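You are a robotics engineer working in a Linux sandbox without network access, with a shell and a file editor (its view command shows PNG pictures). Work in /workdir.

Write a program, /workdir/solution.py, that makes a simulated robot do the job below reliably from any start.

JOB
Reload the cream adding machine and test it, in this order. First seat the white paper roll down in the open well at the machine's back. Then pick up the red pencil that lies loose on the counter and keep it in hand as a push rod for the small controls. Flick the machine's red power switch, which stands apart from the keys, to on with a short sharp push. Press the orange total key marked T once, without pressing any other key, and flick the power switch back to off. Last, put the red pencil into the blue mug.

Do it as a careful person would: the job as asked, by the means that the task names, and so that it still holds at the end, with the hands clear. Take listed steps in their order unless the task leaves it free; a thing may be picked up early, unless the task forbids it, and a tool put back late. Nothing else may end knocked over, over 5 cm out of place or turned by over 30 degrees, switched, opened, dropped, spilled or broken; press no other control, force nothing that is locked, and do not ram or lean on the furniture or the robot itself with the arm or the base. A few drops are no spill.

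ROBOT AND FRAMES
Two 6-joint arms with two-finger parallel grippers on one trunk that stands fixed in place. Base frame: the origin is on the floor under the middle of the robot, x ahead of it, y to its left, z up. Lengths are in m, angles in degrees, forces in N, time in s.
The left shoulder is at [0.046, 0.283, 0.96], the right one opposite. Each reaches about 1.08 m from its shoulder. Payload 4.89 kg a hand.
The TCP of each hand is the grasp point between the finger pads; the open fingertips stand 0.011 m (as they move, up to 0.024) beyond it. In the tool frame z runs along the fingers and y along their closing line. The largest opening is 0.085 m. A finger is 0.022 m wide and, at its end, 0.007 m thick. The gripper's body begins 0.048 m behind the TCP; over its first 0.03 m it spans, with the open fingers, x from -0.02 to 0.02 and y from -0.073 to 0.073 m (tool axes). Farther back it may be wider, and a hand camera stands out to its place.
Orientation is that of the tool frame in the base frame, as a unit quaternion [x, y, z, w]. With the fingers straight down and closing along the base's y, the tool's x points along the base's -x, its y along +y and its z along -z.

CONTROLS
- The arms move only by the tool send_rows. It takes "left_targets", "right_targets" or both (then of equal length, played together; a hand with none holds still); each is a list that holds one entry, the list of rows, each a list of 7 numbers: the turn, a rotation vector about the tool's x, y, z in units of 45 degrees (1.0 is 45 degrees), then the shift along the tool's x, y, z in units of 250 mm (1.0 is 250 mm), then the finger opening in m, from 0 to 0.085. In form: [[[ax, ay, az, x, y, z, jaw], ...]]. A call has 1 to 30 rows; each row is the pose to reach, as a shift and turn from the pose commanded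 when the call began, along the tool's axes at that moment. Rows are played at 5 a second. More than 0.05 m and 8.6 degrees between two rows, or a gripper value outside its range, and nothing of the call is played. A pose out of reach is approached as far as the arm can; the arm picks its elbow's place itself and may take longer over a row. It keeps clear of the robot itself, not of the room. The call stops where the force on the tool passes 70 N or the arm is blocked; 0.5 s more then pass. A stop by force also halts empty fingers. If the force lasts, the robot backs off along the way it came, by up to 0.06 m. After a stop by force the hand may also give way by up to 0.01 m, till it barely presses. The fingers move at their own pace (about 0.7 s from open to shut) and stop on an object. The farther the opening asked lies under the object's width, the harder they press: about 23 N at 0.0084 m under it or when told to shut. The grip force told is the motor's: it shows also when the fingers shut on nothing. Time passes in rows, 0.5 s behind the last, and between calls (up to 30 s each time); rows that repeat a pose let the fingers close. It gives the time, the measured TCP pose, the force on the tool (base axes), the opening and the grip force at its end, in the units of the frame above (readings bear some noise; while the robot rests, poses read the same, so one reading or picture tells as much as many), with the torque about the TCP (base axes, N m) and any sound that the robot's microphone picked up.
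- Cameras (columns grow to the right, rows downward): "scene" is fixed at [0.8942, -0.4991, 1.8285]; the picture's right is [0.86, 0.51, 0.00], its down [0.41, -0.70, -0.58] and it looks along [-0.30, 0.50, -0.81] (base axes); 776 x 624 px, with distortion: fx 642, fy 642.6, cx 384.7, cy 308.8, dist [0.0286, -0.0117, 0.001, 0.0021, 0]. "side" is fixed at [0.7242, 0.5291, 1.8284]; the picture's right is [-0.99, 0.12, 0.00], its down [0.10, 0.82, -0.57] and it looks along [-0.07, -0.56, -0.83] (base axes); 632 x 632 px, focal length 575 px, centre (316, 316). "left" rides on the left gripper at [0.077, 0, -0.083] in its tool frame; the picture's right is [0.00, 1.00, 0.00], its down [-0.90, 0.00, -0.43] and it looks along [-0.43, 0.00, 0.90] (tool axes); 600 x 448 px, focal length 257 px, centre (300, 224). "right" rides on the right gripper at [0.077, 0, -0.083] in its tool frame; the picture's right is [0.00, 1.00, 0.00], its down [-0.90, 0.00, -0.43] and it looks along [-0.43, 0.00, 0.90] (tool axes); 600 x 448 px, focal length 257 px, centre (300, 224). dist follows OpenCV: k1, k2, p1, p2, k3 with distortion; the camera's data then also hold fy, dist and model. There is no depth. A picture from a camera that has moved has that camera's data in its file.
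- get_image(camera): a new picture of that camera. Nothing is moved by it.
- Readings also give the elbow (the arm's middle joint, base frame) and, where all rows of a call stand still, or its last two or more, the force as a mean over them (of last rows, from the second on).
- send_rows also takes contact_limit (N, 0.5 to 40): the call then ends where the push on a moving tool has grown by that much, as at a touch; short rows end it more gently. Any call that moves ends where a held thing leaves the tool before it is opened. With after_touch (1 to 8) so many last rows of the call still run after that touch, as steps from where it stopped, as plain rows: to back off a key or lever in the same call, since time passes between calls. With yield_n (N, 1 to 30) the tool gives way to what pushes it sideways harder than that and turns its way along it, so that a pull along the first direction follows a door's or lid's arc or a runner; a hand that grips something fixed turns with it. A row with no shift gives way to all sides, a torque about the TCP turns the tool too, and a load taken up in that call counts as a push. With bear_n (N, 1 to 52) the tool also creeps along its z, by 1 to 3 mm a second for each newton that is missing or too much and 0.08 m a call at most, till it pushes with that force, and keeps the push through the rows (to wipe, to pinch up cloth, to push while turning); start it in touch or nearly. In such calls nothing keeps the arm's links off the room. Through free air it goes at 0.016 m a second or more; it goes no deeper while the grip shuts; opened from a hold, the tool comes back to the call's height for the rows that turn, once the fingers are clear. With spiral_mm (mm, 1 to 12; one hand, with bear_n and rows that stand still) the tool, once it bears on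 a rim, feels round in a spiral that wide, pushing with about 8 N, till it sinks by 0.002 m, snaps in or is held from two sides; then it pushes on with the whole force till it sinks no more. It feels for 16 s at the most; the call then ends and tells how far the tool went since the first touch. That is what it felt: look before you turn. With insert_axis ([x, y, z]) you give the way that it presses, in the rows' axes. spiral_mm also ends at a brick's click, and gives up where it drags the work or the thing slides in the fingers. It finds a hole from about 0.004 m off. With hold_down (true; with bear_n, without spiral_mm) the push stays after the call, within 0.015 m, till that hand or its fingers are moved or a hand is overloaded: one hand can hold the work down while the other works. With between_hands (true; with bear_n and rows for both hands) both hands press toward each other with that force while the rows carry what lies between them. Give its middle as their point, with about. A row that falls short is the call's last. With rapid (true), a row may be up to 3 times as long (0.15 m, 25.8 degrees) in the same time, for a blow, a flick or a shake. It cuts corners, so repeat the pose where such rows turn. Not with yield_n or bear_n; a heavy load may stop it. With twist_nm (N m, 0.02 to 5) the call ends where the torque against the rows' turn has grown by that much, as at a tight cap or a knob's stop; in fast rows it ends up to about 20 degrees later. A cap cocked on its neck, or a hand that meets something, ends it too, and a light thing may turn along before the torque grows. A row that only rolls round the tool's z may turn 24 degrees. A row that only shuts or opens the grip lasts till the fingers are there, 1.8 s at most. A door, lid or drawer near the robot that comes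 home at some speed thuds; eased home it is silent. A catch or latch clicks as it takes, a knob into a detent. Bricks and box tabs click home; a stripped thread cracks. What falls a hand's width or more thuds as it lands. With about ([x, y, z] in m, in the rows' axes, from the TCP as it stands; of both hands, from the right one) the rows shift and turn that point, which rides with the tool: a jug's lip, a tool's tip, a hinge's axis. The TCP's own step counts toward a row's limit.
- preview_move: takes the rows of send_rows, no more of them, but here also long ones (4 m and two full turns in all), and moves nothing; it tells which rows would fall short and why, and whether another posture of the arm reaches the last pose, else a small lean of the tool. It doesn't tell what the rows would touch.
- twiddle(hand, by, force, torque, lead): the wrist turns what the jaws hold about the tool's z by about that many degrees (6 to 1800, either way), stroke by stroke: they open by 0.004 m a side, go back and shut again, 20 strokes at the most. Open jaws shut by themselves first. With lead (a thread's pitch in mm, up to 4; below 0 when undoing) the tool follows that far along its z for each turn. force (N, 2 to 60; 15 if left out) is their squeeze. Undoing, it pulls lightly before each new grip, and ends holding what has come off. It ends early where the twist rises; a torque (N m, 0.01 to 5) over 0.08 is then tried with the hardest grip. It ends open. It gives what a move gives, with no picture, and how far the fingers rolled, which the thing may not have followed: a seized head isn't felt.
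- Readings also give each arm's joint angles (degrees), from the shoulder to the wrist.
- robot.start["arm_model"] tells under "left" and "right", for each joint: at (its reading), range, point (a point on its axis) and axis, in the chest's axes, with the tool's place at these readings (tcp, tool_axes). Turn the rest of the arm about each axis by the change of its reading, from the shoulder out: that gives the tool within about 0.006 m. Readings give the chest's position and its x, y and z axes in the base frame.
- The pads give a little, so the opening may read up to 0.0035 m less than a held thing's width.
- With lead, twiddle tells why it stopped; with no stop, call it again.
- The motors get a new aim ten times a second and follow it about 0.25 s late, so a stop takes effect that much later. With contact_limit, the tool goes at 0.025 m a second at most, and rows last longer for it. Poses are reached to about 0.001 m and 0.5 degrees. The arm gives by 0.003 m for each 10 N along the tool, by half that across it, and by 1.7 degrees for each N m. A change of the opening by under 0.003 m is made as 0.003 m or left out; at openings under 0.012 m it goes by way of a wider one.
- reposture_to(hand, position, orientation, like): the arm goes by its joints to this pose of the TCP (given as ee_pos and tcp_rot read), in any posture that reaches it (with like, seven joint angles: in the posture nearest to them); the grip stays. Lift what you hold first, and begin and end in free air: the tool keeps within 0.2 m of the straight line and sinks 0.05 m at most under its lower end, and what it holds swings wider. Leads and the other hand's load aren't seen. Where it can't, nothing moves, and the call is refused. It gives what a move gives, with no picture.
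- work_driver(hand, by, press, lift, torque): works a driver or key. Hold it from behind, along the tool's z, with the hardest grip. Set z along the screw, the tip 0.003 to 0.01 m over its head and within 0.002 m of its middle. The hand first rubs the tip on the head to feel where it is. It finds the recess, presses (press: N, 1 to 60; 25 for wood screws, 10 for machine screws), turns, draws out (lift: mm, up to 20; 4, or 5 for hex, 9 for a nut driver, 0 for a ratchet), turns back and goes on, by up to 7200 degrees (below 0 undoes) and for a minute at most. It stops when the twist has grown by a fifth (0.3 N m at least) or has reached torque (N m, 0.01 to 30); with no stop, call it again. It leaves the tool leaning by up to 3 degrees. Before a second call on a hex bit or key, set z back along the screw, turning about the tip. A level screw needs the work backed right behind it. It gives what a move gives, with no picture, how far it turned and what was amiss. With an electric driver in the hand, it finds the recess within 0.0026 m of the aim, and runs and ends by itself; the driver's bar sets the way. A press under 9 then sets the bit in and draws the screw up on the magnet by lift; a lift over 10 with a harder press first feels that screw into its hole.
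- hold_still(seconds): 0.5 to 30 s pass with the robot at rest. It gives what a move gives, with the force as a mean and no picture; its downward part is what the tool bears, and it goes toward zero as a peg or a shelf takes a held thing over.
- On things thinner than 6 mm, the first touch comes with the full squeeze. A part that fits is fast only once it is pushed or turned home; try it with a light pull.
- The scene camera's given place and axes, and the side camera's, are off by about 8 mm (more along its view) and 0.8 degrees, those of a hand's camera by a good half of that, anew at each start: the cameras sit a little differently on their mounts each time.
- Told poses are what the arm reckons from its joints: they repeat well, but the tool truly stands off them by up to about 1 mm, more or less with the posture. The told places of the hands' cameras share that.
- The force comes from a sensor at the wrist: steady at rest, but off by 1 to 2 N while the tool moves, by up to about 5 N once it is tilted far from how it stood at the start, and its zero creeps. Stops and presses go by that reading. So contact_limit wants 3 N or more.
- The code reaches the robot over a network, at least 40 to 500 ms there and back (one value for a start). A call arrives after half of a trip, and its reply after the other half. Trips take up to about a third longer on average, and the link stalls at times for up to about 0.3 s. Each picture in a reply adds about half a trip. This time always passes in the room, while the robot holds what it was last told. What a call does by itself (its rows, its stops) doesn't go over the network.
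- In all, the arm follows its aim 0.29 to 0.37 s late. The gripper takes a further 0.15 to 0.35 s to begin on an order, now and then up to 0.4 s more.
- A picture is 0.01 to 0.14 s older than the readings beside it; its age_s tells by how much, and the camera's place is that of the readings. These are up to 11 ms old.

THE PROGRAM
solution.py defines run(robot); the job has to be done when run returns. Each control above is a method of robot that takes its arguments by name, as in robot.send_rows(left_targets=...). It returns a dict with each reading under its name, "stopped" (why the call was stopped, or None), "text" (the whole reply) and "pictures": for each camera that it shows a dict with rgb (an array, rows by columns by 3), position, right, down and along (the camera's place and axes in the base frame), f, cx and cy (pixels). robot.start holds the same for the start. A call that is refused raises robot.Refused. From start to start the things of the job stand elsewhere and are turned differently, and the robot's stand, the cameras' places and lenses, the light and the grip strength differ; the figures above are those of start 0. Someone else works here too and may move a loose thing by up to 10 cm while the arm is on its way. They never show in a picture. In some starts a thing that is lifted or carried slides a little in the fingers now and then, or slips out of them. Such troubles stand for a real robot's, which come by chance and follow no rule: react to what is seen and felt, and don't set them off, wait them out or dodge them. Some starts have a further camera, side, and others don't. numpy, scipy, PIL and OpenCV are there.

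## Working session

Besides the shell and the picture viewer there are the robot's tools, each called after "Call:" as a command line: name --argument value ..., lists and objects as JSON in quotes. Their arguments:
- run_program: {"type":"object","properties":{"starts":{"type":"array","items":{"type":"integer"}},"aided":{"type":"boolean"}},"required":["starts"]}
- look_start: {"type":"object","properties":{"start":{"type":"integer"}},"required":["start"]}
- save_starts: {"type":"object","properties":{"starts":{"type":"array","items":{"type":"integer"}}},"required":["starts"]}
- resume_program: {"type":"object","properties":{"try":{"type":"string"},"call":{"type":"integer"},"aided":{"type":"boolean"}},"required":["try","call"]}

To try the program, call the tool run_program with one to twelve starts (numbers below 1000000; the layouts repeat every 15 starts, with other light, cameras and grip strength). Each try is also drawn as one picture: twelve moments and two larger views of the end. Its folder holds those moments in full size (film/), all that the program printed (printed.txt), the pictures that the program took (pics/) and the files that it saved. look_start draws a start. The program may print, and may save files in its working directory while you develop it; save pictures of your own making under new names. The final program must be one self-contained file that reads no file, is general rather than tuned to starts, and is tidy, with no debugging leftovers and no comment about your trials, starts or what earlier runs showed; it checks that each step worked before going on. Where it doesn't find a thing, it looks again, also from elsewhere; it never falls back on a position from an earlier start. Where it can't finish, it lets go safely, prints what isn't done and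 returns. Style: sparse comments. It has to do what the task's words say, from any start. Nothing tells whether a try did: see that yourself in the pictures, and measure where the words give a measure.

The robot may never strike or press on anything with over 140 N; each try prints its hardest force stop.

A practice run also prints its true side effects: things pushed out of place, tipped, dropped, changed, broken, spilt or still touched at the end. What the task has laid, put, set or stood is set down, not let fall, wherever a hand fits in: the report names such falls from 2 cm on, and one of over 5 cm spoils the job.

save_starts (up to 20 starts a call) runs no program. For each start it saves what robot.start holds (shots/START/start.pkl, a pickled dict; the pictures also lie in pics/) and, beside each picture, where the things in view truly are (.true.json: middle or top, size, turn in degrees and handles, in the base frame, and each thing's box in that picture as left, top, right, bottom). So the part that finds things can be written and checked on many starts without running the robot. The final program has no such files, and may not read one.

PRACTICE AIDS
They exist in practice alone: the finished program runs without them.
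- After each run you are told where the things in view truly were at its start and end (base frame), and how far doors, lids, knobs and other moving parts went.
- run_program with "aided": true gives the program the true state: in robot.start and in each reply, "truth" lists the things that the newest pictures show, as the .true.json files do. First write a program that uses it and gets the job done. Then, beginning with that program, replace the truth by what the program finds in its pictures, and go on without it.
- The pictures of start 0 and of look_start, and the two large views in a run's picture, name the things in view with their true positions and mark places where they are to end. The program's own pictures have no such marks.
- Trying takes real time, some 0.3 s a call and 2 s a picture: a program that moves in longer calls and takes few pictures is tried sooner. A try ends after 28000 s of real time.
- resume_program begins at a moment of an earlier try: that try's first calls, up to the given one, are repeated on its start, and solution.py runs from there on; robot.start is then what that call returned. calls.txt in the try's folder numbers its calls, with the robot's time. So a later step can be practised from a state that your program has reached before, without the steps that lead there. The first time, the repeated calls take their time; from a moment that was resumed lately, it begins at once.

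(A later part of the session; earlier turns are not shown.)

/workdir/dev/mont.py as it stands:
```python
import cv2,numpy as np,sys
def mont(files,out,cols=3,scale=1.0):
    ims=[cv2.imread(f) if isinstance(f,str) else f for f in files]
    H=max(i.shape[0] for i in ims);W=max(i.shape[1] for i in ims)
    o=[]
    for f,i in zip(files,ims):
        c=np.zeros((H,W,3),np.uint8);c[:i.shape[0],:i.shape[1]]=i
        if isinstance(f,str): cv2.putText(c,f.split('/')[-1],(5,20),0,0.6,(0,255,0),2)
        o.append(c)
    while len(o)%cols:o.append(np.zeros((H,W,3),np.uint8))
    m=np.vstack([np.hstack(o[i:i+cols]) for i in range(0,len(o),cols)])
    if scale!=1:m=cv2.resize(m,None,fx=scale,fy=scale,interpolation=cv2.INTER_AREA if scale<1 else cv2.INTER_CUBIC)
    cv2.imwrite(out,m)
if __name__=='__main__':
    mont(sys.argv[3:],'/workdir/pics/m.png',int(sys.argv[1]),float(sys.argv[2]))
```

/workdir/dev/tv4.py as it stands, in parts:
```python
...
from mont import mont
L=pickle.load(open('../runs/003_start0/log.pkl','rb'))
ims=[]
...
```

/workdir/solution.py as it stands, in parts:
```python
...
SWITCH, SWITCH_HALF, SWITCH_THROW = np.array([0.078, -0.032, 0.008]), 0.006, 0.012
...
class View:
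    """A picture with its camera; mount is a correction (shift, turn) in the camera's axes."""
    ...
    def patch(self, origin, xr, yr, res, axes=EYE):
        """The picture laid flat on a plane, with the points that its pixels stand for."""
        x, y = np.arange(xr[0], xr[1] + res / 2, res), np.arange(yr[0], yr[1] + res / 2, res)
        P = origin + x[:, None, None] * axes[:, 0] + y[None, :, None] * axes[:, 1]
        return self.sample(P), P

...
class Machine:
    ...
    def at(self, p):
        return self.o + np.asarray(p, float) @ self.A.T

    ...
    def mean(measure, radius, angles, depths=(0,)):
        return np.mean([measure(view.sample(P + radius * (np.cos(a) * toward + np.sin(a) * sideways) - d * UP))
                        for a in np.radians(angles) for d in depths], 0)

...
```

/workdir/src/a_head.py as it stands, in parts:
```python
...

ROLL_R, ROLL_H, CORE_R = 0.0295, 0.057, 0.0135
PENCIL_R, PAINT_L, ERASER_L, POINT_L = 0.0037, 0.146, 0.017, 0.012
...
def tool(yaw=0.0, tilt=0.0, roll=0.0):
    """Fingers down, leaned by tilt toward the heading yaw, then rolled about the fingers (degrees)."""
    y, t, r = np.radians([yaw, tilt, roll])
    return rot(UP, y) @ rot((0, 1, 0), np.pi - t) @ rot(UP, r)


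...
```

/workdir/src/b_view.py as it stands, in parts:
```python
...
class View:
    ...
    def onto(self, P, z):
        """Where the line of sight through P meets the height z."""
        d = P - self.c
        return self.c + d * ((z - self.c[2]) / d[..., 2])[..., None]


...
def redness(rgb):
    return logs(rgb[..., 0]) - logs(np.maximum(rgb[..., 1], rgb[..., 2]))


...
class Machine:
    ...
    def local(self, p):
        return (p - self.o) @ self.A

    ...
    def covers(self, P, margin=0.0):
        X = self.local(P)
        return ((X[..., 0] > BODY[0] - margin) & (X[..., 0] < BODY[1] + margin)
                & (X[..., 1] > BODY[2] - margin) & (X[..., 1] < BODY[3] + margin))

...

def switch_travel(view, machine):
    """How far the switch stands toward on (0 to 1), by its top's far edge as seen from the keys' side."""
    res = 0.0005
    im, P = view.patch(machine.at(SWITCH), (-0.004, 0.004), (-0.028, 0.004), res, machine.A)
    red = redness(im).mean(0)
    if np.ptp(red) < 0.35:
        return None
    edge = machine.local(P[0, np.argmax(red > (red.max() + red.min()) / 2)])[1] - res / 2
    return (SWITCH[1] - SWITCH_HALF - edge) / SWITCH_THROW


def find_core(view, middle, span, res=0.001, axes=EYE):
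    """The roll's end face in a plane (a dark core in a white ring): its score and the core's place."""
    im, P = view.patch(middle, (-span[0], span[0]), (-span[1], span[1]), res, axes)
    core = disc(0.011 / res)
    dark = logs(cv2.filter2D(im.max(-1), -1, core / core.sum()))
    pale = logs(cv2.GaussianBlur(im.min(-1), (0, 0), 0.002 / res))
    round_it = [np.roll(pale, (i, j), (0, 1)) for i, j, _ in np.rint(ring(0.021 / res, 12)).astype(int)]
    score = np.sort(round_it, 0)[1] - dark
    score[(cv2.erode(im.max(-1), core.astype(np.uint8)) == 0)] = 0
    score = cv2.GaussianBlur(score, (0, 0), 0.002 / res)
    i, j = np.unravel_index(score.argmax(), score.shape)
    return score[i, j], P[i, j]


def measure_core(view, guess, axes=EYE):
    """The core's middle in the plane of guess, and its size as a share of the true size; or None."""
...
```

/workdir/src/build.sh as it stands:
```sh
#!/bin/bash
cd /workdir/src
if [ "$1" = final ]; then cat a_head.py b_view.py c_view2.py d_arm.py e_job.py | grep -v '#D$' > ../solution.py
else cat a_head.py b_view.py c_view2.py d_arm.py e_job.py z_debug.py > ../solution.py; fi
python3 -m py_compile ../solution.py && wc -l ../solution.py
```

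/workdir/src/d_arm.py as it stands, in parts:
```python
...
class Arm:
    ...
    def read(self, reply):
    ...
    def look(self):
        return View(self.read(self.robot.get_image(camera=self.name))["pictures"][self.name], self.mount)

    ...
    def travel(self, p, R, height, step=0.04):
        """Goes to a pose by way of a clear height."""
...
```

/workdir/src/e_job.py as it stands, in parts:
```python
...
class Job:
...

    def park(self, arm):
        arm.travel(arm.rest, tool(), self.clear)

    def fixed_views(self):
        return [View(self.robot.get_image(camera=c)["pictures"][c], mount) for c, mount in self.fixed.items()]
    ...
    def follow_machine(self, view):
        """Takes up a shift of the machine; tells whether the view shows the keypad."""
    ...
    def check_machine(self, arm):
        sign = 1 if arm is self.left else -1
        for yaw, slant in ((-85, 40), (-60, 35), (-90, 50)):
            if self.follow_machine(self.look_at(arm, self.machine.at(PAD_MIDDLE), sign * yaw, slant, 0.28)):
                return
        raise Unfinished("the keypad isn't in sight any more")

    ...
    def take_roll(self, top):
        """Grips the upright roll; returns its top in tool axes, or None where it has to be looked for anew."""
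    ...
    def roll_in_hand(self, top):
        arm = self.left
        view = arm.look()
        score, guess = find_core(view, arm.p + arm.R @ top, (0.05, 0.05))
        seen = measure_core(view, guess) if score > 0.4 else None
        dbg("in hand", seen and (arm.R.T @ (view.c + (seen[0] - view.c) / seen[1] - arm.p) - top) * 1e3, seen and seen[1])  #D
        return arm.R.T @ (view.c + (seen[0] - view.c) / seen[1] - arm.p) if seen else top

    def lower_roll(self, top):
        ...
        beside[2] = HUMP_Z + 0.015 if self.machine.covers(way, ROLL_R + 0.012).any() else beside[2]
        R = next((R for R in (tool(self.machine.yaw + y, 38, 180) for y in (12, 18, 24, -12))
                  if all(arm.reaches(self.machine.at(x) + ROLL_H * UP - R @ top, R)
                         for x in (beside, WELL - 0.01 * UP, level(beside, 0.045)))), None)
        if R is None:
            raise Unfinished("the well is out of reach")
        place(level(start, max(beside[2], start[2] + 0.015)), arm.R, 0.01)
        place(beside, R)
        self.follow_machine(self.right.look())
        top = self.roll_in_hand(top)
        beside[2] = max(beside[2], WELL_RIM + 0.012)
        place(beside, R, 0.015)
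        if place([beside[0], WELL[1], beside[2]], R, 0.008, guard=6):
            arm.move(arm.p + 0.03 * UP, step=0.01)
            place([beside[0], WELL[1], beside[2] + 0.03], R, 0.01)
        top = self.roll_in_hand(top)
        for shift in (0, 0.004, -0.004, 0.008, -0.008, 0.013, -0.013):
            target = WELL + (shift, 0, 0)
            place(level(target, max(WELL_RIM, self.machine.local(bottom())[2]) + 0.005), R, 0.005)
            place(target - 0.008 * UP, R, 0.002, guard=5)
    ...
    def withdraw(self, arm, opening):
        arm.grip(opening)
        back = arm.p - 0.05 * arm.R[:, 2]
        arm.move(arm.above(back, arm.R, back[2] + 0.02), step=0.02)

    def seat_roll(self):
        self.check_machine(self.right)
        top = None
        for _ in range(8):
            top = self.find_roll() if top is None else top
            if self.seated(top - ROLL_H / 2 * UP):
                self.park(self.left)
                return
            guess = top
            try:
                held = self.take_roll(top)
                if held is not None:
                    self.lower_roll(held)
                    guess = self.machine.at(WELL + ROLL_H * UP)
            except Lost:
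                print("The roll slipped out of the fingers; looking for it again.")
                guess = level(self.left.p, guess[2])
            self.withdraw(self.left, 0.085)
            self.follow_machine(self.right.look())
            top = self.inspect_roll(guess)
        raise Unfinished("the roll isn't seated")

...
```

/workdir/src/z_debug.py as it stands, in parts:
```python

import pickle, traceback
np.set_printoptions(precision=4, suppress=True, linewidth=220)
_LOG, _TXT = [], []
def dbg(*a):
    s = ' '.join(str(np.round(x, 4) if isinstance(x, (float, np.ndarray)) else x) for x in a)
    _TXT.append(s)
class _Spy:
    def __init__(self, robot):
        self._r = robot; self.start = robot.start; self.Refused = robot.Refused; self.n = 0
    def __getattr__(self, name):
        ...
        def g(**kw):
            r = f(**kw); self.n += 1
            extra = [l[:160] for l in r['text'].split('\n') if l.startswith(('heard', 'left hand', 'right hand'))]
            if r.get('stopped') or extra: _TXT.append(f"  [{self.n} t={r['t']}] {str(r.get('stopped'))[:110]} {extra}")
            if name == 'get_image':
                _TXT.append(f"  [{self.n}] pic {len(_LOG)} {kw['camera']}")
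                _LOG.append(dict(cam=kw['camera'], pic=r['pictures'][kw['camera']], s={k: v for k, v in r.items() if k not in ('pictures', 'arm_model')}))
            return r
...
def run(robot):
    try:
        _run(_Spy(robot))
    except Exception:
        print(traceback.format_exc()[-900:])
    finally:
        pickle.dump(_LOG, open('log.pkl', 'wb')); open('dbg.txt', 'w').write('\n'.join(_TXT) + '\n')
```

Call:
run_program --starts '[0]'

```text
start 0: the program ran to its end; ended at 5 s after 2 calls; force stops 0; side effects: none; picture: runs/008_start0/film.png
truly, at the start (base frame, m): paper roll middle [0.681, 0.325, 0.909], turned -154.0 degrees; adding machine roll well top [0.958, 0.12, 0.896], turned -90.0 degrees; pencil middle [0.647, -0.013, 0.883], turned -81.0 degrees; adding machine switch middle [0.82, 0.064, 0.921], slid to 0.0 (shut 0.0, open 0.012); adding machine total key middle [0.742, 0.096, 0.917], slid to -0.0 (shut 0.0, open 0.003); mug middle [0.655, -0.322, 0.927], turned -172.0 degrees; adding machine zero key middle [0.742, 0.154, 0.917], slid to -0.0 (shut 0.0, open 0.003); blank card middle [0.685, 0.32, 0.88], turned -90.0 degrees; adding machine one key middle [0.768, 0.18, 0.917], slid to -0.0 (shut 0.0, open 0.003); adding machine two key middle [0.768, 0.154, 0.917], slid to -0.0 (shut 0.0, open 0.003); adding machine three key middle [0.768, 0.128, 0.917], slid to -0.0 (shut 0.0, open 0.003); adding machine four key middle [0.794, 0.18, 0.917], slid to -0.0 (shut 0.0, open 0.003); adding machine plus key middle [0.768, 0.096, 0.917], slid to -0.0 (shut 0.0, open 0.003); adding machine five key middle [0.794, 0.154, 0.917], slid to -0.0 (shut 0.0, open 0.003); adding machine six key middle [0.794, 0.128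, 0.917], slid to -0.0 (shut 0.0, open 0.003); adding machine seven key middle [0.82, 0.18, 0.917], slid to -0.0 (shut 0.0, open 0.003)
truly, at the end (base frame, m): paper roll middle [0.681, 0.325, 0.909], turned -154.0 degrees; adding machine roll well top [0.958, 0.12, 0.896], turned -90.0 degrees; pencil middle [0.647, -0.013, 0.883], turned -81.0 degrees; adding machine switch middle [0.82, 0.064, 0.921], slid to 0.0 (shut 0.0, open 0.012); adding machine total key middle [0.742, 0.096, 0.917], slid to -0.0 (shut 0.0, open 0.003); mug middle [0.655, -0.322, 0.927], turned -172.0 degrees; adding machine three key middle [0.768, 0.128, 0.917], slid to -0.0 (shut 0.0, open 0.003); adding machine six key middle [0.794, 0.128, 0.917], slid to -0.0 (shut 0.0, open 0.003); adding machine two key middle [0.768, 0.154, 0.917], slid to -0.0 (shut 0.0, open 0.003); adding machine five key middle [0.794, 0.154, 0.917], slid to -0.0 (shut 0.0, open 0.003); adding machine plus key middle [0.768, 0.096, 0.917], slid to -0.0 (shut 0.0, open 0.003); adding machine zero key middle [0.742, 0.154, 0.917], slid to -0.0 (shut 0.0, open 0.003); adding machine minus key middle [0.794, 0.096, 0.917], slid to -0.0 (shut 0.0, open 0.003); adding machine nine key middle [0.82, 0.128, 0.917], slid to -0.0 (shut 0.0, open 0.003); adding machine one key middle [0.768, 0.18, 0.917], slid to -0.0 (shut 0.0, open 0.003); adding machine eight key middle [0.82, 0.154, 0.917], slid to -0.0 (shut 0.0, open 0.003)
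truly, parts that move: adding machine switch slides from 0 (shut) to 12 (open) mm: 0 at the start, 0 to 0 on the way, 0 at the end; adding machine total key slides from 0 (shut) to 3 (open) mm: -0 at the start, -0 to -0 on the way, -0 at the end; adding machine zero key slides from 0 (shut) to 3 (open) mm: -0 at the start, -0 to -0 on the way, -0 at the end; adding machine one key slides from 0 (shut) to 3 (open) mm: -0 at the start, -0 to -0 on the way, -0 at the end; adding machine two key slides from 0 (shut) to 3 (open) mm: -0 at the start, -0 to -0 on the way, -0 at the end; adding machine three key slides from 0 (shut) to 3 (open) mm: -0 at the start, -0 to -0 on the way, -0 at the end; adding machine four key slides from 0 (shut) to 3 (open) mm: -0 at the start, -0 to -0 on the way, -0 at the end; adding machine plus key slides from 0 (shut) to 3 (open) mm: -0 at the start, -0 to -0 on the way, -0 at the end
Traceback (most recent call last):
  File "solution.py", line 1229, in run
    _run(_Spy(robot))
    ~~~~^^^^^^^^^^^^^
  File "solution.py", line 1197, in run
    step()
    ~~~~^^
  File "solution.py", line 645, in survey_machine
    view = self.look_at(arm, machine.at(PAD_MIDDLE), yaw, slant, distance, roll)
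  File "solution.py", line 590, in look_at
    return arm.look()
           ~~~~~~~~^^
  File "solution.py", line 487, in look
    return View(self.read(self.robot.get_image(camera=self.name))["pictures"][self.name], self.mount)
                ~~~~~~~~~^^^^^^^^^^^^^^^^^^^^^^^^^^^^^^^^^^^^^^^^
  File "solution.py", line 477, in read
    self.p, self.R = np.array(reply[n + "_ee_pos"]), Rot.from_quat(reply[n + "_tcp_rot"]).as_matrix()
                              ~~~~~^^^^^^^^^^^^^^^
KeyError: 'left_ee_pos'
```

```bash
cd /workdir/src; sed -i 's/return View(self.read(self.robot.get_image(camera=self.name))\["pictures"\]/return View(self.robot.get_image(camera=self.name)["pictures"]/' d_arm.py
python3 - <<'E'
s=open('z_debug.py').read()
s=s.replace("self.n = 0","self.n = 0; self.s = {k: v for k, v in robot.start.items() if k not in ('pictures', 'arm_model')}")
s=s.replace("r = f(**kw); self.n += 1","r = f(**kw); self.n += 1; self.s.update({k: v for k, v in r.items() if k not in ('pictures', 'arm_model')})")
s=s.replace("s={k: v for k, v in r.items() if k not in ('pictures', 'arm_model')}))","s=dict(self.s)))")
s=s.replace("t={r['t']}","t={r.get('t')}").replace("r['text'].split","r.get('text','').split")
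open('z_debug.py','w').write(s)
E
./build.sh; pip list 2>/dev/null | grep -i -E "flake|lint|ruff"
```

```text
1233 ../solution.py
```

Call:
run_program --starts '[0]'

```text
start 0: the program ran to its end; ended at 126 s after 69 calls; force stops 0; side effects: none; picture: runs/009_start0/film.png
truly, at the start (base frame, m): paper roll middle [0.681, 0.325, 0.909], turned -154.0 degrees; adding machine roll well top [0.958, 0.12, 0.896], turned -90.0 degrees; pencil middle [0.647, -0.013, 0.883], turned -81.0 degrees; adding machine switch middle [0.82, 0.064, 0.921], slid to 0.0 (shut 0.0, open 0.012); adding machine total key middle [0.742, 0.096, 0.917], slid to -0.0 (shut 0.0, open 0.003); mug middle [0.655, -0.322, 0.927], turned -172.0 degrees; adding machine zero key middle [0.742, 0.154, 0.917], slid to -0.0 (shut 0.0, open 0.003); blank card middle [0.685, 0.32, 0.88], turned -90.0 degrees; adding machine one key middle [0.768, 0.18, 0.917], slid to -0.0 (shut 0.0, open 0.003); adding machine two key middle [0.768, 0.154, 0.917], slid to -0.0 (shut 0.0, open 0.003); adding machine three key middle [0.768, 0.128, 0.917], slid to -0.0 (shut 0.0, open 0.003); adding machine four key middle [0.794, 0.18, 0.917], slid to -0.0 (shut 0.0, open 0.003); adding machine plus key middle [0.768, 0.096, 0.917], slid to -0.0 (shut 0.0, open 0.003); adding machine five key middle [0.794, 0.154, 0.917], slid to -0.0 (shut 0.0, open 0.003); adding machine six key middle [0.794, 0.128, 0.917], slid to -0.0 (shut 0.0, open 0.003); adding machine seven key middle [0.82, 0.18, 0.917], slid to -0.0 (shut 0.0, open 0.003)
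truly, at the end (base frame, m): paper roll middle [0.682, 0.325, 0.909], turned -158.0 degrees; adding machine roll well top [0.958, 0.12, 0.896], turned -90.0 degrees; pencil middle [0.647, -0.013, 0.883], turned -81.0 degrees; adding machine switch middle [0.82, 0.064, 0.921], slid to 0.0 (shut 0.0, open 0.012); adding machine total key middle [0.742, 0.096, 0.917], slid to -0.0 (shut 0.0, open 0.003); mug middle [0.655, -0.322, 0.927], turned -172.0 degrees; luggage tag pouch middle [0.68, -0.41, 0.88], turned -90.0 degrees; blank card middle [0.685, 0.32, 0.88], turned -90.0 degrees; typewriter l key middle [0.742, 0.538, 0.926], slid to -0.0 (shut 0.0, open 0.005); typewriter p key middle [0.767, 0.522, 0.939], slid to -0.0 (shut 0.0, open 0.005); typewriter k key middle [0.742, 0.561, 0.926], slid to -0.0 (shut 0.0, open 0.005); typewriter m key middle [0.717, 0.577, 0.913], slid to -0.0 (shut 0.0, open 0.005); typewriter o key middle [0.767, 0.546, 0.939], slid to -0.0 (shut 0.0, open 0.005); typewriter zero key middle [0.792, 0.53, 0.952], slid to -0.0 (shut 0.0, open 0.005); typewriter j key middle [0.742, 0.585, 0.926], slid to -0.0 (shut 0.0, open 0.005); typewriter i key middle [0.767, 0.569, 0.939], slid to -0.0 (shut 0.0, open 0.005)
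truly, parts that move: adding machine switch slides from 0 (shut) to 12 (open) mm: 0 at the start, 0 to 0 on the way, 0 at the end; adding machine total key slides from 0 (shut) to 3 (open) mm: -0 at the start, -0 to -0 on the way, -0 at the end; adding machine zero key slides from 0 (shut) to 3 (open) mm: -0 at the start, -0 to -0 on the way, -0 at the end; adding machine one key slides from 0 (shut) to 3 (open) mm: -0 at the start, -0 to -0 on the way, -0 at the end; adding machine two key slides from 0 (shut) to 3 (open) mm: -0 at the start, -0 to -0 on the way, -0 at the end; adding machine three key slides from 0 (shut) to 3 (open) mm: -0 at the start, -0 to -0 on the way, -0 at the end; adding machine four key slides from 0 (shut) to 3 (open) mm: -0 at the start, -0 to -0 on the way, -0 at the end; adding machine plus key slides from 0 (shut) to 3 (open) mm: -0 at the start, -0 to -0 on the way, -0 at the end
Stopped: the left hand fell short of [0.96 0.12 0.98]. Not done: seat the roll, switch on, press the total key, switch off, put the pencil into the mug.
```

```bash
cd /workdir; cat runs/009_start0/dbg.txt | cut -c1-220; tail -22 runs/009_start0/calls.txt | cut -c1-200
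```

```text
== find the adding machine
  [2] pic 0 left
pad left 14
  [5] pic 1 left
pad left 14
  [9] pic 2 left
pad left 14
  [14] pic 3 left
pad left 14
  [20] pic 4 right
pad right 14
  [24] pic 5 right
pad right 14
  [28] pic 6 right
pad right 14
  [32] pic 7 right
pad right 14
cal [0.7415 0.0963 0.9197 0.0003] [-0.1586 -0.8085 -7.863   1.0122  8.9021 -0.3667] [ 6.5537 -1.5991 -7.7693 -0.9524  7.0785  4.7734] 0.437
== seat the roll
  [36] pic 8 right
follow [ 0.0923  0.4654  0.     -1.0644]
  [37] pic 9 scene
  [38] pic 10 side
  [41] pic 11 left
core 1.25 (array([0.6817, 0.3243, 0.9367]), np.float64(1.026543209876542))
  [45] pic 12 left
core 1.25 (array([0.6818, 0.3248, 0.9367]), np.float64(1.0253086419753072))
roll top [0.6817 0.3245 0.9369] 0.0002
  [49] pic 13 left
approach [0.352  0.4297 0.    ] 1.0343
  [51] pic 14 left
approach [-0.2895 -0.194   0.    ] 1.0373
  [56] pic 15 right
follow [-0.0164  0.5284  0.      1.0663]
  [57] pic 16 left
in hand [ 2.0324  0.4678 -3.1528] 1.0358
  [59 t=99.2] None ['left hand out of reach, approached as far as the arm can: row 17 (row 17: the arm would meet the other arm; short by 0.009 m and 0.0 degrees)']
  [63 t=111.9] stopped in row 22 (left hand): the force on the tool changed by as much as was asked; the commanded pose now l []
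48 80.4 s send_rows
49 80.5 s get_image
50 82.9 s send_rows
51 83.0 s get_image
52 85.2 s send_rows
53 87.4 s send_rows
54 88.5 s send_rows
55 91.7 s send_rows
56 91.8 s get_image
57 92.2 s get_image
58 93.5 s send_rows
59 99.2 s send_rows
60 101.1 s send_rows
61 104.6 s send_rows
62 106.7 s send_rows
63 111.9 s send_rows
64 114.0 s send_rows
65 115.5 s send_rows
66 116.5 s send_rows
67 121.7 s send_rows
68 122.5 s send_rows
69 126.3 s send_rows
```

```bash
cd /workdir/src; sed -i 's/0.0295, 0.057, 0.0135/0.0295, 0.057, 0.0139/' a_head.py
python3 - <<'E'
s=open('e_job.py').read()
s=s.replace("""        self.follow_machine(self.right.look())
        top = self.roll_in_hand(top)
""","""        self.follow_machine(self.right.look())
        self.park(self.right)
        top = self.roll_in_hand(top)
""")
s=s.replace("""        self.check_machine(self.right)
        top = None
""","""        top = None
""")
s=s.replace("""            guess = top
            try:
                held = self.take_roll(top)
""","""            guess = top
            if self.machine.covers(top, 0.06) or self.machine.local(top)[1] < 0:
                self.park(self.right)
            else:
                self.check_machine(self.right)
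            try:
                held = self.take_roll(top)
""")
s=s.replace("""            self.withdraw(self.left, 0.085)
            self.follow_machine(self.right.look())
""","""            self.withdraw(self.left, 0.085)
            self.park(self.right)
            self.check_machine(self.left)
""")
s=s.replace("""    def park(self, arm):
        arm.travel(arm.rest, tool(), self.clear)
""","""    def park(self, arm):
        if np.linalg.norm(arm.p - arm.rest) > 0.01:
            arm.travel(arm.rest, tool(), self.clear)
""")
open('e_job.py','w').write(s)
E
./build.sh
```

```text
1239 ../solution.py
```

Call:
run_program --starts '[0]'

```text
start 0: the program ran to its end; ended at 230 s after 134 calls; force stops 0; side effects: none; picture: runs/010_start0/film.png
truly, at the start (base frame, m): paper roll middle [0.681, 0.325, 0.909], turned -154.0 degrees; adding machine roll well top [0.958, 0.12, 0.896], turned -90.0 degrees; pencil middle [0.647, -0.013, 0.883], turned -81.0 degrees; adding machine switch middle [0.82, 0.064, 0.921], slid to 0.0 (shut 0.0, open 0.012); adding machine total key middle [0.742, 0.096, 0.917], slid to -0.0 (shut 0.0, open 0.003); mug middle [0.655, -0.322, 0.927], turned -172.0 degrees; adding machine zero key middle [0.742, 0.154, 0.917], slid to -0.0 (shut 0.0, open 0.003); blank card middle [0.685, 0.32, 0.88], turned -90.0 degrees; adding machine one key middle [0.768, 0.18, 0.917], slid to -0.0 (shut 0.0, open 0.003); adding machine two key middle [0.768, 0.154, 0.917], slid to -0.0 (shut 0.0, open 0.003); adding machine three key middle [0.768, 0.128, 0.917], slid to -0.0 (shut 0.0, open 0.003); adding machine four key middle [0.794, 0.18, 0.917], slid to -0.0 (shut 0.0, open 0.003); adding machine plus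 key middle [0.768, 0.096, 0.917], slid to -0.0 (shut 0.0, open 0.003); adding machine five key middle [0.794, 0.154, 0.917], slid to -0.0 (shut 0.0, open 0.003); adding machine six key middle [0.794, 0.128, 0.917], slid to -0.0 (shut 0.0, open 0.003); adding machine seven key middle [0.82, 0.18, 0.917], slid to -0.0 (shut 0.0, open 0.003)
truly, at the end (base frame, m): paper roll middle [0.958, 0.121, 0.924], turned -165.0 degrees; adding machine roll well top [0.958, 0.12, 0.896], turned -90.0 degrees; pencil middle [0.646, -0.014, 0.883], turned -81.0 degrees; adding machine switch middle [0.82, 0.052, 0.921], slid to 0.012 (shut 0.0, open 0.012); adding machine total key middle [0.742, 0.096, 0.917], slid to -0.0 (shut 0.0, open 0.003); mug middle [0.655, -0.322, 0.927], turned -172.0 degrees; luggage tag pouch middle [0.68, -0.41, 0.88], turned -90.0 degrees; blank card middle [0.685, 0.32, 0.88], turned -90.0 degrees; typewriter l key middle [0.742, 0.538, 0.926], slid to -0.0 (shut 0.0, open 0.005); typewriter p key middle [0.767, 0.522, 0.939], slid to -0.0 (shut 0.0, open 0.005); typewriter k key middle [0.742, 0.561, 0.926], slid to -0.0 (shut 0.0, open 0.005); typewriter m key middle [0.717, 0.577, 0.913], slid to -0.0 (shut 0.0, open 0.005); typewriter o key middle [0.767, 0.546, 0.939], slid to -0.0 (shut 0.0, open 0.005); typewriter zero key middle [0.792, 0.53, 0.952], slid to -0.0 (shut 0.0, open 0.005); typewriter j key middle [0.742, 0.585, 0.926], slid to -0.0 (shut 0.0, open 0.005); typewriter i key middle [0.767, 0.569, 0.939], slid to -0.0 (shut 0.0, open 0.005)
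truly, parts that move: adding machine switch slides from 0 (shut) to 12 (open) mm: 0 at the start, 0 to 12 on the way, 12 at the end; adding machine total key slides from 0 (shut) to 3 (open) mm: -0 at the start, -0 to -0 on the way, -0 at the end; adding machine zero key slides from 0 (shut) to 3 (open) mm: -0 at the start, -0 to -0 on the way, -0 at the end; adding machine one key slides from 0 (shut) to 3 (open) mm: -0 at the start, -0 to -0 on the way, -0 at the end; adding machine two key slides from 0 (shut) to 3 (open) mm: -0 at the start, -0 to -0 on the way, -0 at the end; adding machine three key slides from 0 (shut) to 3 (open) mm: -0 at the start, -0 to -0 on the way, -0 at the end; adding machine four key slides from 0 (shut) to 3 (open) mm: -0 at the start, -0 to -0 on the way, -0 at the end; adding machine plus key slides from 0 (shut) to 3 (open) mm: -0 at the start, -0 to -0 on the way, -0 at the end
Stopped: the switch doesn't move. Not done: switch on, press the total key, switch off, put the pencil into the mug.
```

```bash
cd /workdir; cat > dbg.sh <<'E'
#!/bin/bash
# usage: dbg.sh run [from-pattern]
f=$(ls -d /workdir/runs/$1* | head -1)/dbg.txt
sed -n "/${2:-^cal}/,\$p" $f | awk '/^  \[[0-9]+\] pic/{p=p" p"$3; next} {print (p?p" ":"") $0; p=""}' | sed 's/the force on the tool changed by as much as was asked.*/touch/; s/array//g; s/np.float64//g; s/  */ /g' | cut -c1-${3:-170}
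E
chmod +x dbg.sh; ./dbg.sh 010 "^follow"
```

```text
follow [0.077 0.5204 0. 0.194 ]
 p14 approach [0.4311 0.3215 0. ] 1.0084
 p15 approach [-0.8526 -0.2276 0. ] 1.0141
 p16 follow [0.0401 0.4846 0. 0.0487]
 p17 in hand [ 1.0126 0.7332 -2.2079] 1.0222
 p18 in hand None None
 [66 t=121.1] stopped in row 4 (left hand): touch
down 0 [216.4289 24.0716 -22.1115] [ 0.5 -1.7 0.7]
 p19 follow [0.9758 0.5962 0. 1.0841]
 p20 core 1.11 (([0.9585, 0.1209, 0.9527]), (0.9937050359712218))
 p21 core 1.41 (([0.9586, 0.1211, 0.9527]), (0.9937050359712216))
roll top [0.9585 0.121 0.9527] 0.0001
== switch on
 p22 p23 p24 p25 pencil [ 0.6356 0.0584 0.887 0.6572 -0.0843 0.887 ] [0.1669 0.2014] 0.1444
grasp 1.8 1 [ 0.6533 -0.0507 0.9039] [-0. 0. -1.] [(1.9), (1.8)]
 p26 offset [-0.5106 2.35 0. ]
 p27 offset [ 0.1073 0.4208 -0. ]
 [90 t=164.1] stopped in row 12 (right hand): touch
touch True [ 0.0893 0.1175 -0.2209]
 p28 follow [0.9592 0.5239 0. 1.4875]
held [48.9998 0. 19.6542] -0.465 0.0082
 p29 follow [0.9261 0.6049 0. 0.2628]
held [49.5 0. 21.1402] 0.0583 0.0082
 p30 follow [0.9964 0.6261 0. 0.468 ]
held [49.5 0. 20.9031] 0.073 0.0082
 [103 t=184.2] None ['heard: click']
flick 1
 p31 switch 0.6458
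 p32 follow [1.1633 0.5593 0. 0.723 ]
held [47.9997 0. 20.5618] -0.1971 0.0082
 p33 follow [1.0915 0.5675 0. 0.0305]
held [49.4999 0. 20.7863] -0.1252 0.0082
flick 1
 p34 switch 0.6458
 p35 follow [0.8245 0.4343 0. 0.5137]
held [48.9999 0. 19.8573] -0.1053 0.0082
 p36 follow [ 0.8251 0.5787 0. -0.0434]
held [48.9999 0. 20.6133] -0.1302 0.0082
flick 1
 p37 switch 0.6458
 p38 follow [0.8669 0.6834 0. 0.7267]
held [48.9999 0. 20.5443] -0.1361 0.0082
 p39 follow [0.8603 0.6279 0. 0.0805]
held [49.0135 0. 20.337 ] -0.2174 0.0082
flick 1
 p40 switch 0.6458
 [130 t=221.5] stopped in row 22 (right hand): touch
```

```bash
cd /workdir/dev; cat > show.py <<'E'
import sys,glob,pickle,cv2,numpy as np
from mont import mont
def load(run): return pickle.load(open(glob.glob(f'/workdir/runs/{run}*')[0]+'/log.pkl','rb'))
if __name__=='__main__':
    L=load(sys.argv[1]); ims=[]
    for i in map(int,sys.argv[4:]):
        im=L[i]['pic']['rgb'][...,::-1].copy()
        if im.shape[0]>448: im=cv2.resize(im,None,fx=448/im.shape[0],fy=448/im.shape[0])
        cv2.putText(im,f"{i} {L[i]['cam']}",(5,25),0,0.9,(0,255,0),2); ims.append(im)
    mont(ims,'/workdir/pics/m.png',int(sys.argv[2]),float(sys.argv[3]))
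E
python3 - <<'E'
from show import *
exec(open('../solution.py').read())
L=load('010'); ims=[L[i]['pic']['rgb'][...,::-1].copy() for i in (18,30,31)]
m=Machine([0.7415,0.0963,0.9197,0]); mount=np.array([-0.1586,-0.8085,-7.863,1.0122,8.9021,-0.3667])/1e3
row=[]
for i in (28,31):
    v=View(L[i]['pic'],mount); im,P=v.patch(m.at(SWITCH),(-0.04,0.04),(-0.03,0.03),0.0002,m.A); im=im[...,::-1].astype(np.uint8).copy()
    for y0 in (0,-0.012): cv2.rectangle(im,(int((0.024+y0)/0.0002),160),(int((0.036+y0)/0.0002),240),(0,255,0),1)
    row.append(im)
ims.append(np.hstack(row))
mont(ims,'/workdir/pics/m.png',2,1)
E
```

```text
(no output)
```

View /workdir/pics/m.png

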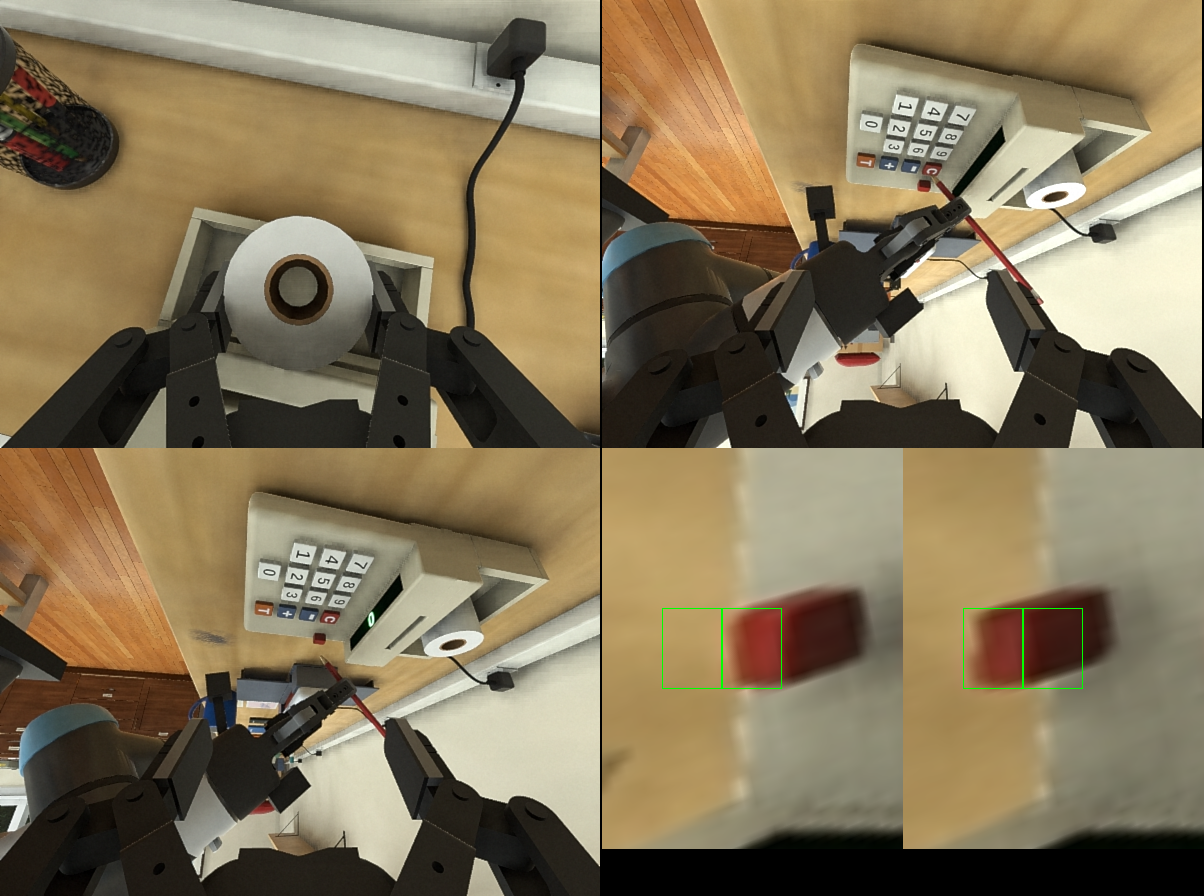

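```bash
cd /workdir/src; python3 - <<'E'
s=open('b_view.py').read()
a=s.index("def switch_travel"); b=s.index("def find_core")
s=s[:a]+'''def switch_travel(view, machine):
    """How far the switch stands toward on (0 to 1) as seen from the keys' side, or None."""
    top = machine.at(SWITCH)
    foot = view.onto(machine.at(SWITCH + (0, SWITCH_HALF, -0.016)), top[2]) - top
    reach = (foot @ machine.A)[1]
    axes = machine.A @ np.array([[1, 0.5 * (foot @ machine.A)[0] / reach, 0], [0, 1, 0], [0, 0, 1]])
    im, P = view.patch(top, (-0.003, 0.003), (-0.028, reach + 0.006), 0.0005, axes)
    red = redness(im).mean(0)
    if np.ptp(red) < 0.35:
        return None
    y = machine.local(P[0, red > 0.35 * red.max() + 0.65 * max(red[0], red[-1])])[:, 1]
    if abs(np.ptp(y) - reach - SWITCH_HALF) > 0.008:
        return None
    return (SWITCH[1] + (reach - SWITCH_HALF) / 2 - (y.min() + y.max()) / 2) / SWITCH_THROW


'''+s[b:]
open('b_view.py','w').write(s)
s=open('e_job.py').read()
s=s.replace("""        score, guess = find_core(view, arm.p + arm.R @ top, (0.05, 0.05))
        seen = measure_core(view, guess) if score > 0.4 else None
""","""        guess = arm.p + arm.R @ top
        seen = measure_core(view, guess) or measure_core(view, find_core(view, guess, (0.05, 0.05))[1])
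""")
open('e_job.py','w').write(s)
s=open('z_debug.py').read()
s=s.replace("import pickle, traceback","import pickle, traceback, time").replace("r = f(**kw); self.n += 1;","t0 = time.time(); r = f(**kw); _T[name] = _T.get(name, 0) + time.time() - t0; self.n += 1;").replace("_LOG, _TXT = [], []","_LOG, _TXT, _T = [], [], {}").replace("    finally:\n","    finally:\n        dbg('time', {k: round(v) for k, v in _T.items()}, 'cpu', round(time.process_time()))\n")
open('z_debug.py','w').write(s)
E
./build.sh; cd ../dev; python3 - <<'E'
from show import *
exec(open('../solution.py').read())
L=load('010')
m=Machine([0.7415,0.0963,0.9197,0]); mount=np.array([-0.1586,-0.8085,-7.863,1.0122,8.9021,-0.3667])/1e3
for i in range(28,36): print(i,switch_travel(View(L[i]['pic'],mount),m))
E
```

```text
1245 ../solution.py
28 None
29 None
30 None
31 None
32 None
33 None
34 None
35 None
```

```bash
cd /workdir/src; sed -i 's/(0, SWITCH_HALF, -0.016)/(0, SWITCH_HALF, -0.012)/' b_view.py; ./build.sh; cd ../dev; python3 - <<'E'
from show import *
exec(open('../solution.py').read().replace("    if abs(np.ptp(y) - reach","    print(np.ptp(y)-reach-SWITCH_HALF, y.min(), y.max(), red[::4].round(1))\n    if abs(np.ptp(y) - reach"))
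L=load('010')
m=Machine([0.7415,0.0963,0.9197,0]); mount=np.array([-0.1586,-0.8085,-7.863,1.0122,8.9021,-0.3667])/1e3
for i in (28,30,31,33): print(i,switch_travel(View(L[i]['pic'],mount),m))
E
```

```text
1245 ../solution.py
-0.006251993141364565 -0.035499999999999976 -0.012499999999999956 [0.2 0.2 0.2 0.2 0.2 0.2 0.2 0.2 0.2 0.2 0.2 0.2 0.4 0.7 0.9 0.9 0.9 0.9 0.9 0.8 0.6 0.6 0.6 0.5 0.4 0.2 0.1 0.  0. ]
28 0.05216638089018821
-0.0062389859792701344 -0.034999999999999976 -0.011999999999999955 [0.2 0.2 0.2 0.2 0.2 0.2 0.2 0.2 0.2 0.2 0.2 0.2 0.4 0.7 0.9 0.9 0.9 0.9 1.  0.8 0.7 0.6 0.6 0.6 0.5 0.2 0.1 0.  0. ]
30 0.009957749136253573
-0.0052548630458449045 -0.046999999999999986 -0.022999999999999965 [0.2 0.2 0.2 0.2 0.2 0.2 0.3 0.6 0.8 0.8 0.8 0.8 0.9 0.8 0.7 0.6 0.6 0.6 0.5 0.3 0.1 0.  0.  0.  0.  0.  0.  0.  0. ]
31 0.9689526269102032
-0.006141362494052583 -0.046999999999999986 -0.023999999999999966 [0.2 0.2 0.2 0.2 0.2 0.2 0.3 0.6 0.8 0.8 0.8 0.9 1.  0.8 0.7 0.7 0.6 0.6 0.5 0.3 0.1 0.  0.  0.  0.  0.  0.  0.  0. ]
33 1.0058901039188564
```

```bash
cd /workdir/src; sed -i 's/    if abs(np.ptp(y) - reach - SWITCH_HALF) > 0.008:/    if not 0.5 < np.ptp(y) \/ (reach + SWITCH_HALF) < 1.25:/' b_view.py; ./build.sh
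```

```text
1245 ../solution.py
```

Call:
run_program --starts '[0,5]'

```text
start 0: the program ran to its end; ended at 241 s after 143 calls; force stops 0; side effects: none; picture: runs/011_start0/film.png
truly, at the start (base frame, m): paper roll middle [0.681, 0.325, 0.909], turned -154.0 degrees; adding machine roll well top [0.958, 0.12, 0.896], turned -90.0 degrees; pencil middle [0.647, -0.013, 0.883], turned -81.0 degrees; adding machine switch middle [0.82, 0.064, 0.921], slid to 0.0 (shut 0.0, open 0.012); adding machine total key middle [0.742, 0.096, 0.917], slid to -0.0 (shut 0.0, open 0.003); mug middle [0.655, -0.322, 0.927], turned -172.0 degrees; adding machine zero key middle [0.742, 0.154, 0.917], slid to -0.0 (shut 0.0, open 0.003); blank card middle [0.685, 0.32, 0.88], turned -90.0 degrees; adding machine one key middle [0.768, 0.18, 0.917], slid to -0.0 (shut 0.0, open 0.003); adding machine two key middle [0.768, 0.154, 0.917], slid to -0.0 (shut 0.0, open 0.003); adding machine three key middle [0.768, 0.128, 0.917], slid to -0.0 (shut 0.0, open 0.003); adding machine four key middle [0.794, 0.18, 0.917], slid to -0.0 (shut 0.0, open 0.003); adding machine plus key middle [0.768, 0.096, 0.917], slid to -0.0 (shut 0.0, open 0.003); adding machine five key middle [0.794, 0.154, 0.917], slid to -0.0 (shut 0.0, open 0.003); adding machine six key middle [0.794, 0.128, 0.917], slid to -0.0 (shut 0.0, open 0.003); adding machine seven key middle [0.82, 0.18, 0.917], slid to -0.0 (shut 0.0, open 0.003)
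truly, at the end (base frame, m): paper roll middle [0.958, 0.121, 0.924], turned -179.0 degrees; adding machine roll well top [0.958, 0.12, 0.896], turned -90.0 degrees; pencil middle [0.691, -0.309, 0.96], turned 37.0 degrees; adding machine switch middle [0.82, 0.064, 0.921], slid to 0.0 (shut 0.0, open 0.012); adding machine total key middle [0.742, 0.096, 0.917], slid to -0.0 (shut 0.0, open 0.003); mug middle [0.655, -0.322, 0.927], turned -172.0 degrees; luggage tag pouch middle [0.68, -0.41, 0.88], turned -90.0 degrees; typewriter l key middle [0.742, 0.538, 0.926], slid to -0.0 (shut 0.0, open 0.005); blank card middle [0.685, 0.32, 0.88], turned -90.0 degrees; typewriter p key middle [0.767, 0.522, 0.939], slid to -0.0 (shut 0.0, open 0.005); typewriter k key middle [0.742, 0.561, 0.926], slid to -0.0 (shut 0.0, open 0.005); typewriter m key middle [0.717, 0.577, 0.913], slid to -0.0 (shut 0.0, open 0.005); typewriter o key middle [0.767, 0.546, 0.939], slid to -0.0 (shut 0.0, open 0.005); typewriter zero key middle [0.792, 0.53, 0.952], slid to -0.0 (shut 0.0, open 0.005); typewriter j key middle [0.742, 0.585, 0.926], slid to -0.0 (shut 0.0, open 0.005); typewriter i key middle [0.767, 0.569, 0.939], slid to -0.0 (shut 0.0, open 0.005)
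truly, parts that move: adding machine switch slides from 0 (shut) to 12 (open) mm: 0 at the start, 0 to 12 on the way, 0 at the end; adding machine total key slides from 0 (shut) to 3 (open) mm: -0 at the start, -0 to 2.9 on the way, -0 at the end; adding machine zero key slides from 0 (shut) to 3 (open) mm: -0 at the start, -0 to -0 on the way, -0 at the end; adding machine one key slides from 0 (shut) to 3 (open) mm: -0 at the start, -0 to -0 on the way, -0 at the end; adding machine two key slides from 0 (shut) to 3 (open) mm: -0 at the start, -0 to -0 on the way, -0 at the end; adding machine three key slides from 0 (shut) to 3 (open) mm: -0 at the start, -0 to -0 on the way, -0 at the end; adding machine four key slides from 0 (shut) to 3 (open) mm: -0 at the start, -0 to -0 on the way, -0 at the end; adding machine plus key slides from 0 (shut) to 3 (open) mm: -0 at the start, -0 to -0 on the way, -0 at the end
The job is done.
The left hand couldn't be drawn back.

start 5: the program ran to its end; ended at 539 s after 256 calls; force stops 0; side effects: none; picture: runs/011_start5/film.png
truly, at the start (base frame, m): paper roll middle [0.693, 0.323, 0.909], turned 158.0 degrees; adding machine roll well top [0.958, 0.12, 0.896], turned -90.0 degrees; pencil middle [0.625, 0.039, 0.883], turned -98.0 degrees; adding machine switch middle [0.82, 0.064, 0.921], slid to 0.0 (shut 0.0, open 0.012); adding machine total key middle [0.742, 0.096, 0.917], slid to -0.0 (shut 0.0, open 0.003); mug middle [0.648, -0.162, 0.927], turned 0.0 degrees; blank card middle [0.685, 0.32, 0.88], turned -90.0 degrees; adding machine zero key middle [0.742, 0.154, 0.917], slid to -0.0 (shut 0.0, open 0.003); adding machine one key middle [0.768, 0.18, 0.917], slid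 to -0.0 (shut 0.0, open 0.003); adding machine two key middle [0.768, 0.154, 0.917], slid to -0.0 (shut 0.0, open 0.003); adding machine three key middle [0.768, 0.128, 0.917], slid to -0.0 (shut 0.0, open 0.003); adding machine four key middle [0.794, 0.18, 0.917], slid to -0.0 (shut 0.0, open 0.003)
truly, at the end (base frame, m): paper roll middle [0.958, 0.12, 0.924], turned 150.0 degrees; adding machine roll well top [0.958, 0.12, 0.896], turned -90.0 degrees; pencil middle [0.628, 0.038, 0.883], turned -98.0 degrees; adding machine switch middle [0.82, 0.064, 0.921], slid to 0.0 (shut 0.0, open 0.012); adding machine total key middle [0.742, 0.096, 0.917], slid to -0.0 (shut 0.0, open 0.003); mug middle [0.648, -0.162, 0.927], turned 0.0 degrees; blank card middle [0.685, 0.32, 0.88], turned -90.0 degrees; typewriter l key middle [0.742, 0.538, 0.926], slid to -0.0 (shut 0.0, open 0.005); typewriter p key middle [0.767, 0.522, 0.939], slid to -0.0 (shut 0.0, open 0.005); typewriter k key middle [0.742, 0.561, 0.926], slid to -0.0 (shut 0.0, open 0.005); typewriter m key middle [0.717, 0.577, 0.913], slid to -0.0 (shut 0.0, open 0.005); typewriter o key middle [0.767, 0.546, 0.939], slid to -0.0 (shut 0.0, open 0.005); typewriter zero key middle [0.792, 0.53, 0.952], slid to -0.0 (shut 0.0, open 0.005); luggage tag pouch middle [0.68, -0.41, 0.88], turned -90.0 degrees; typewriter j key middle [0.742, 0.585, 0.926], slid to -0.0 (shut 0.0, open 0.005); typewriter n key middle [0.717, 0.6, 0.913], slid to -0.0 (shut 0.0, open 0.005)
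truly, parts that move: adding machine switch slides from 0 (shut) to 12 (open) mm: 0 at the start, 0 to 0 on the way, 0 at the end; adding machine total key slides from 0 (shut) to 3 (open) mm: -0 at the start, -0 to -0 on the way, -0 at the end; adding machine zero key slides from 0 (shut) to 3 (open) mm: -0 at the start, -0 to -0 on the way, -0 at the end; adding machine one key slides from 0 (shut) to 3 (open) mm: -0 at the start, -0 to -0 on the way, -0 at the end; adding machine two key slides from 0 (shut) to 3 (open) mm: -0 at the start, -0 to -0 on the way, -0 at the end; adding machine three key slides from 0 (shut) to 3 (open) mm: -0 at the start, -0 to -0 on the way, -0 at the end; adding machine four key slides from 0 (shut) to 3 (open) mm: -0 at the start, -0 to -0 on the way, -0 at the end; adding machine six key slides from 0 (shut) to 3 (open) mm: -0 at the start, -0 to -0 on the way, -0 at the end
The pencil is out of the hand; looking for it again.
The pencil is out of the hand; looking for it again.
The pencil is out of the hand; looking for it again.
The pencil is out of the hand; looking for it again.
The pencil is out of the hand; looking for it again.
Stopped: the pencil doesn't stay in the fingers. Not done: switch on, press the total key, switch off, put the pencil into the mug.
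```

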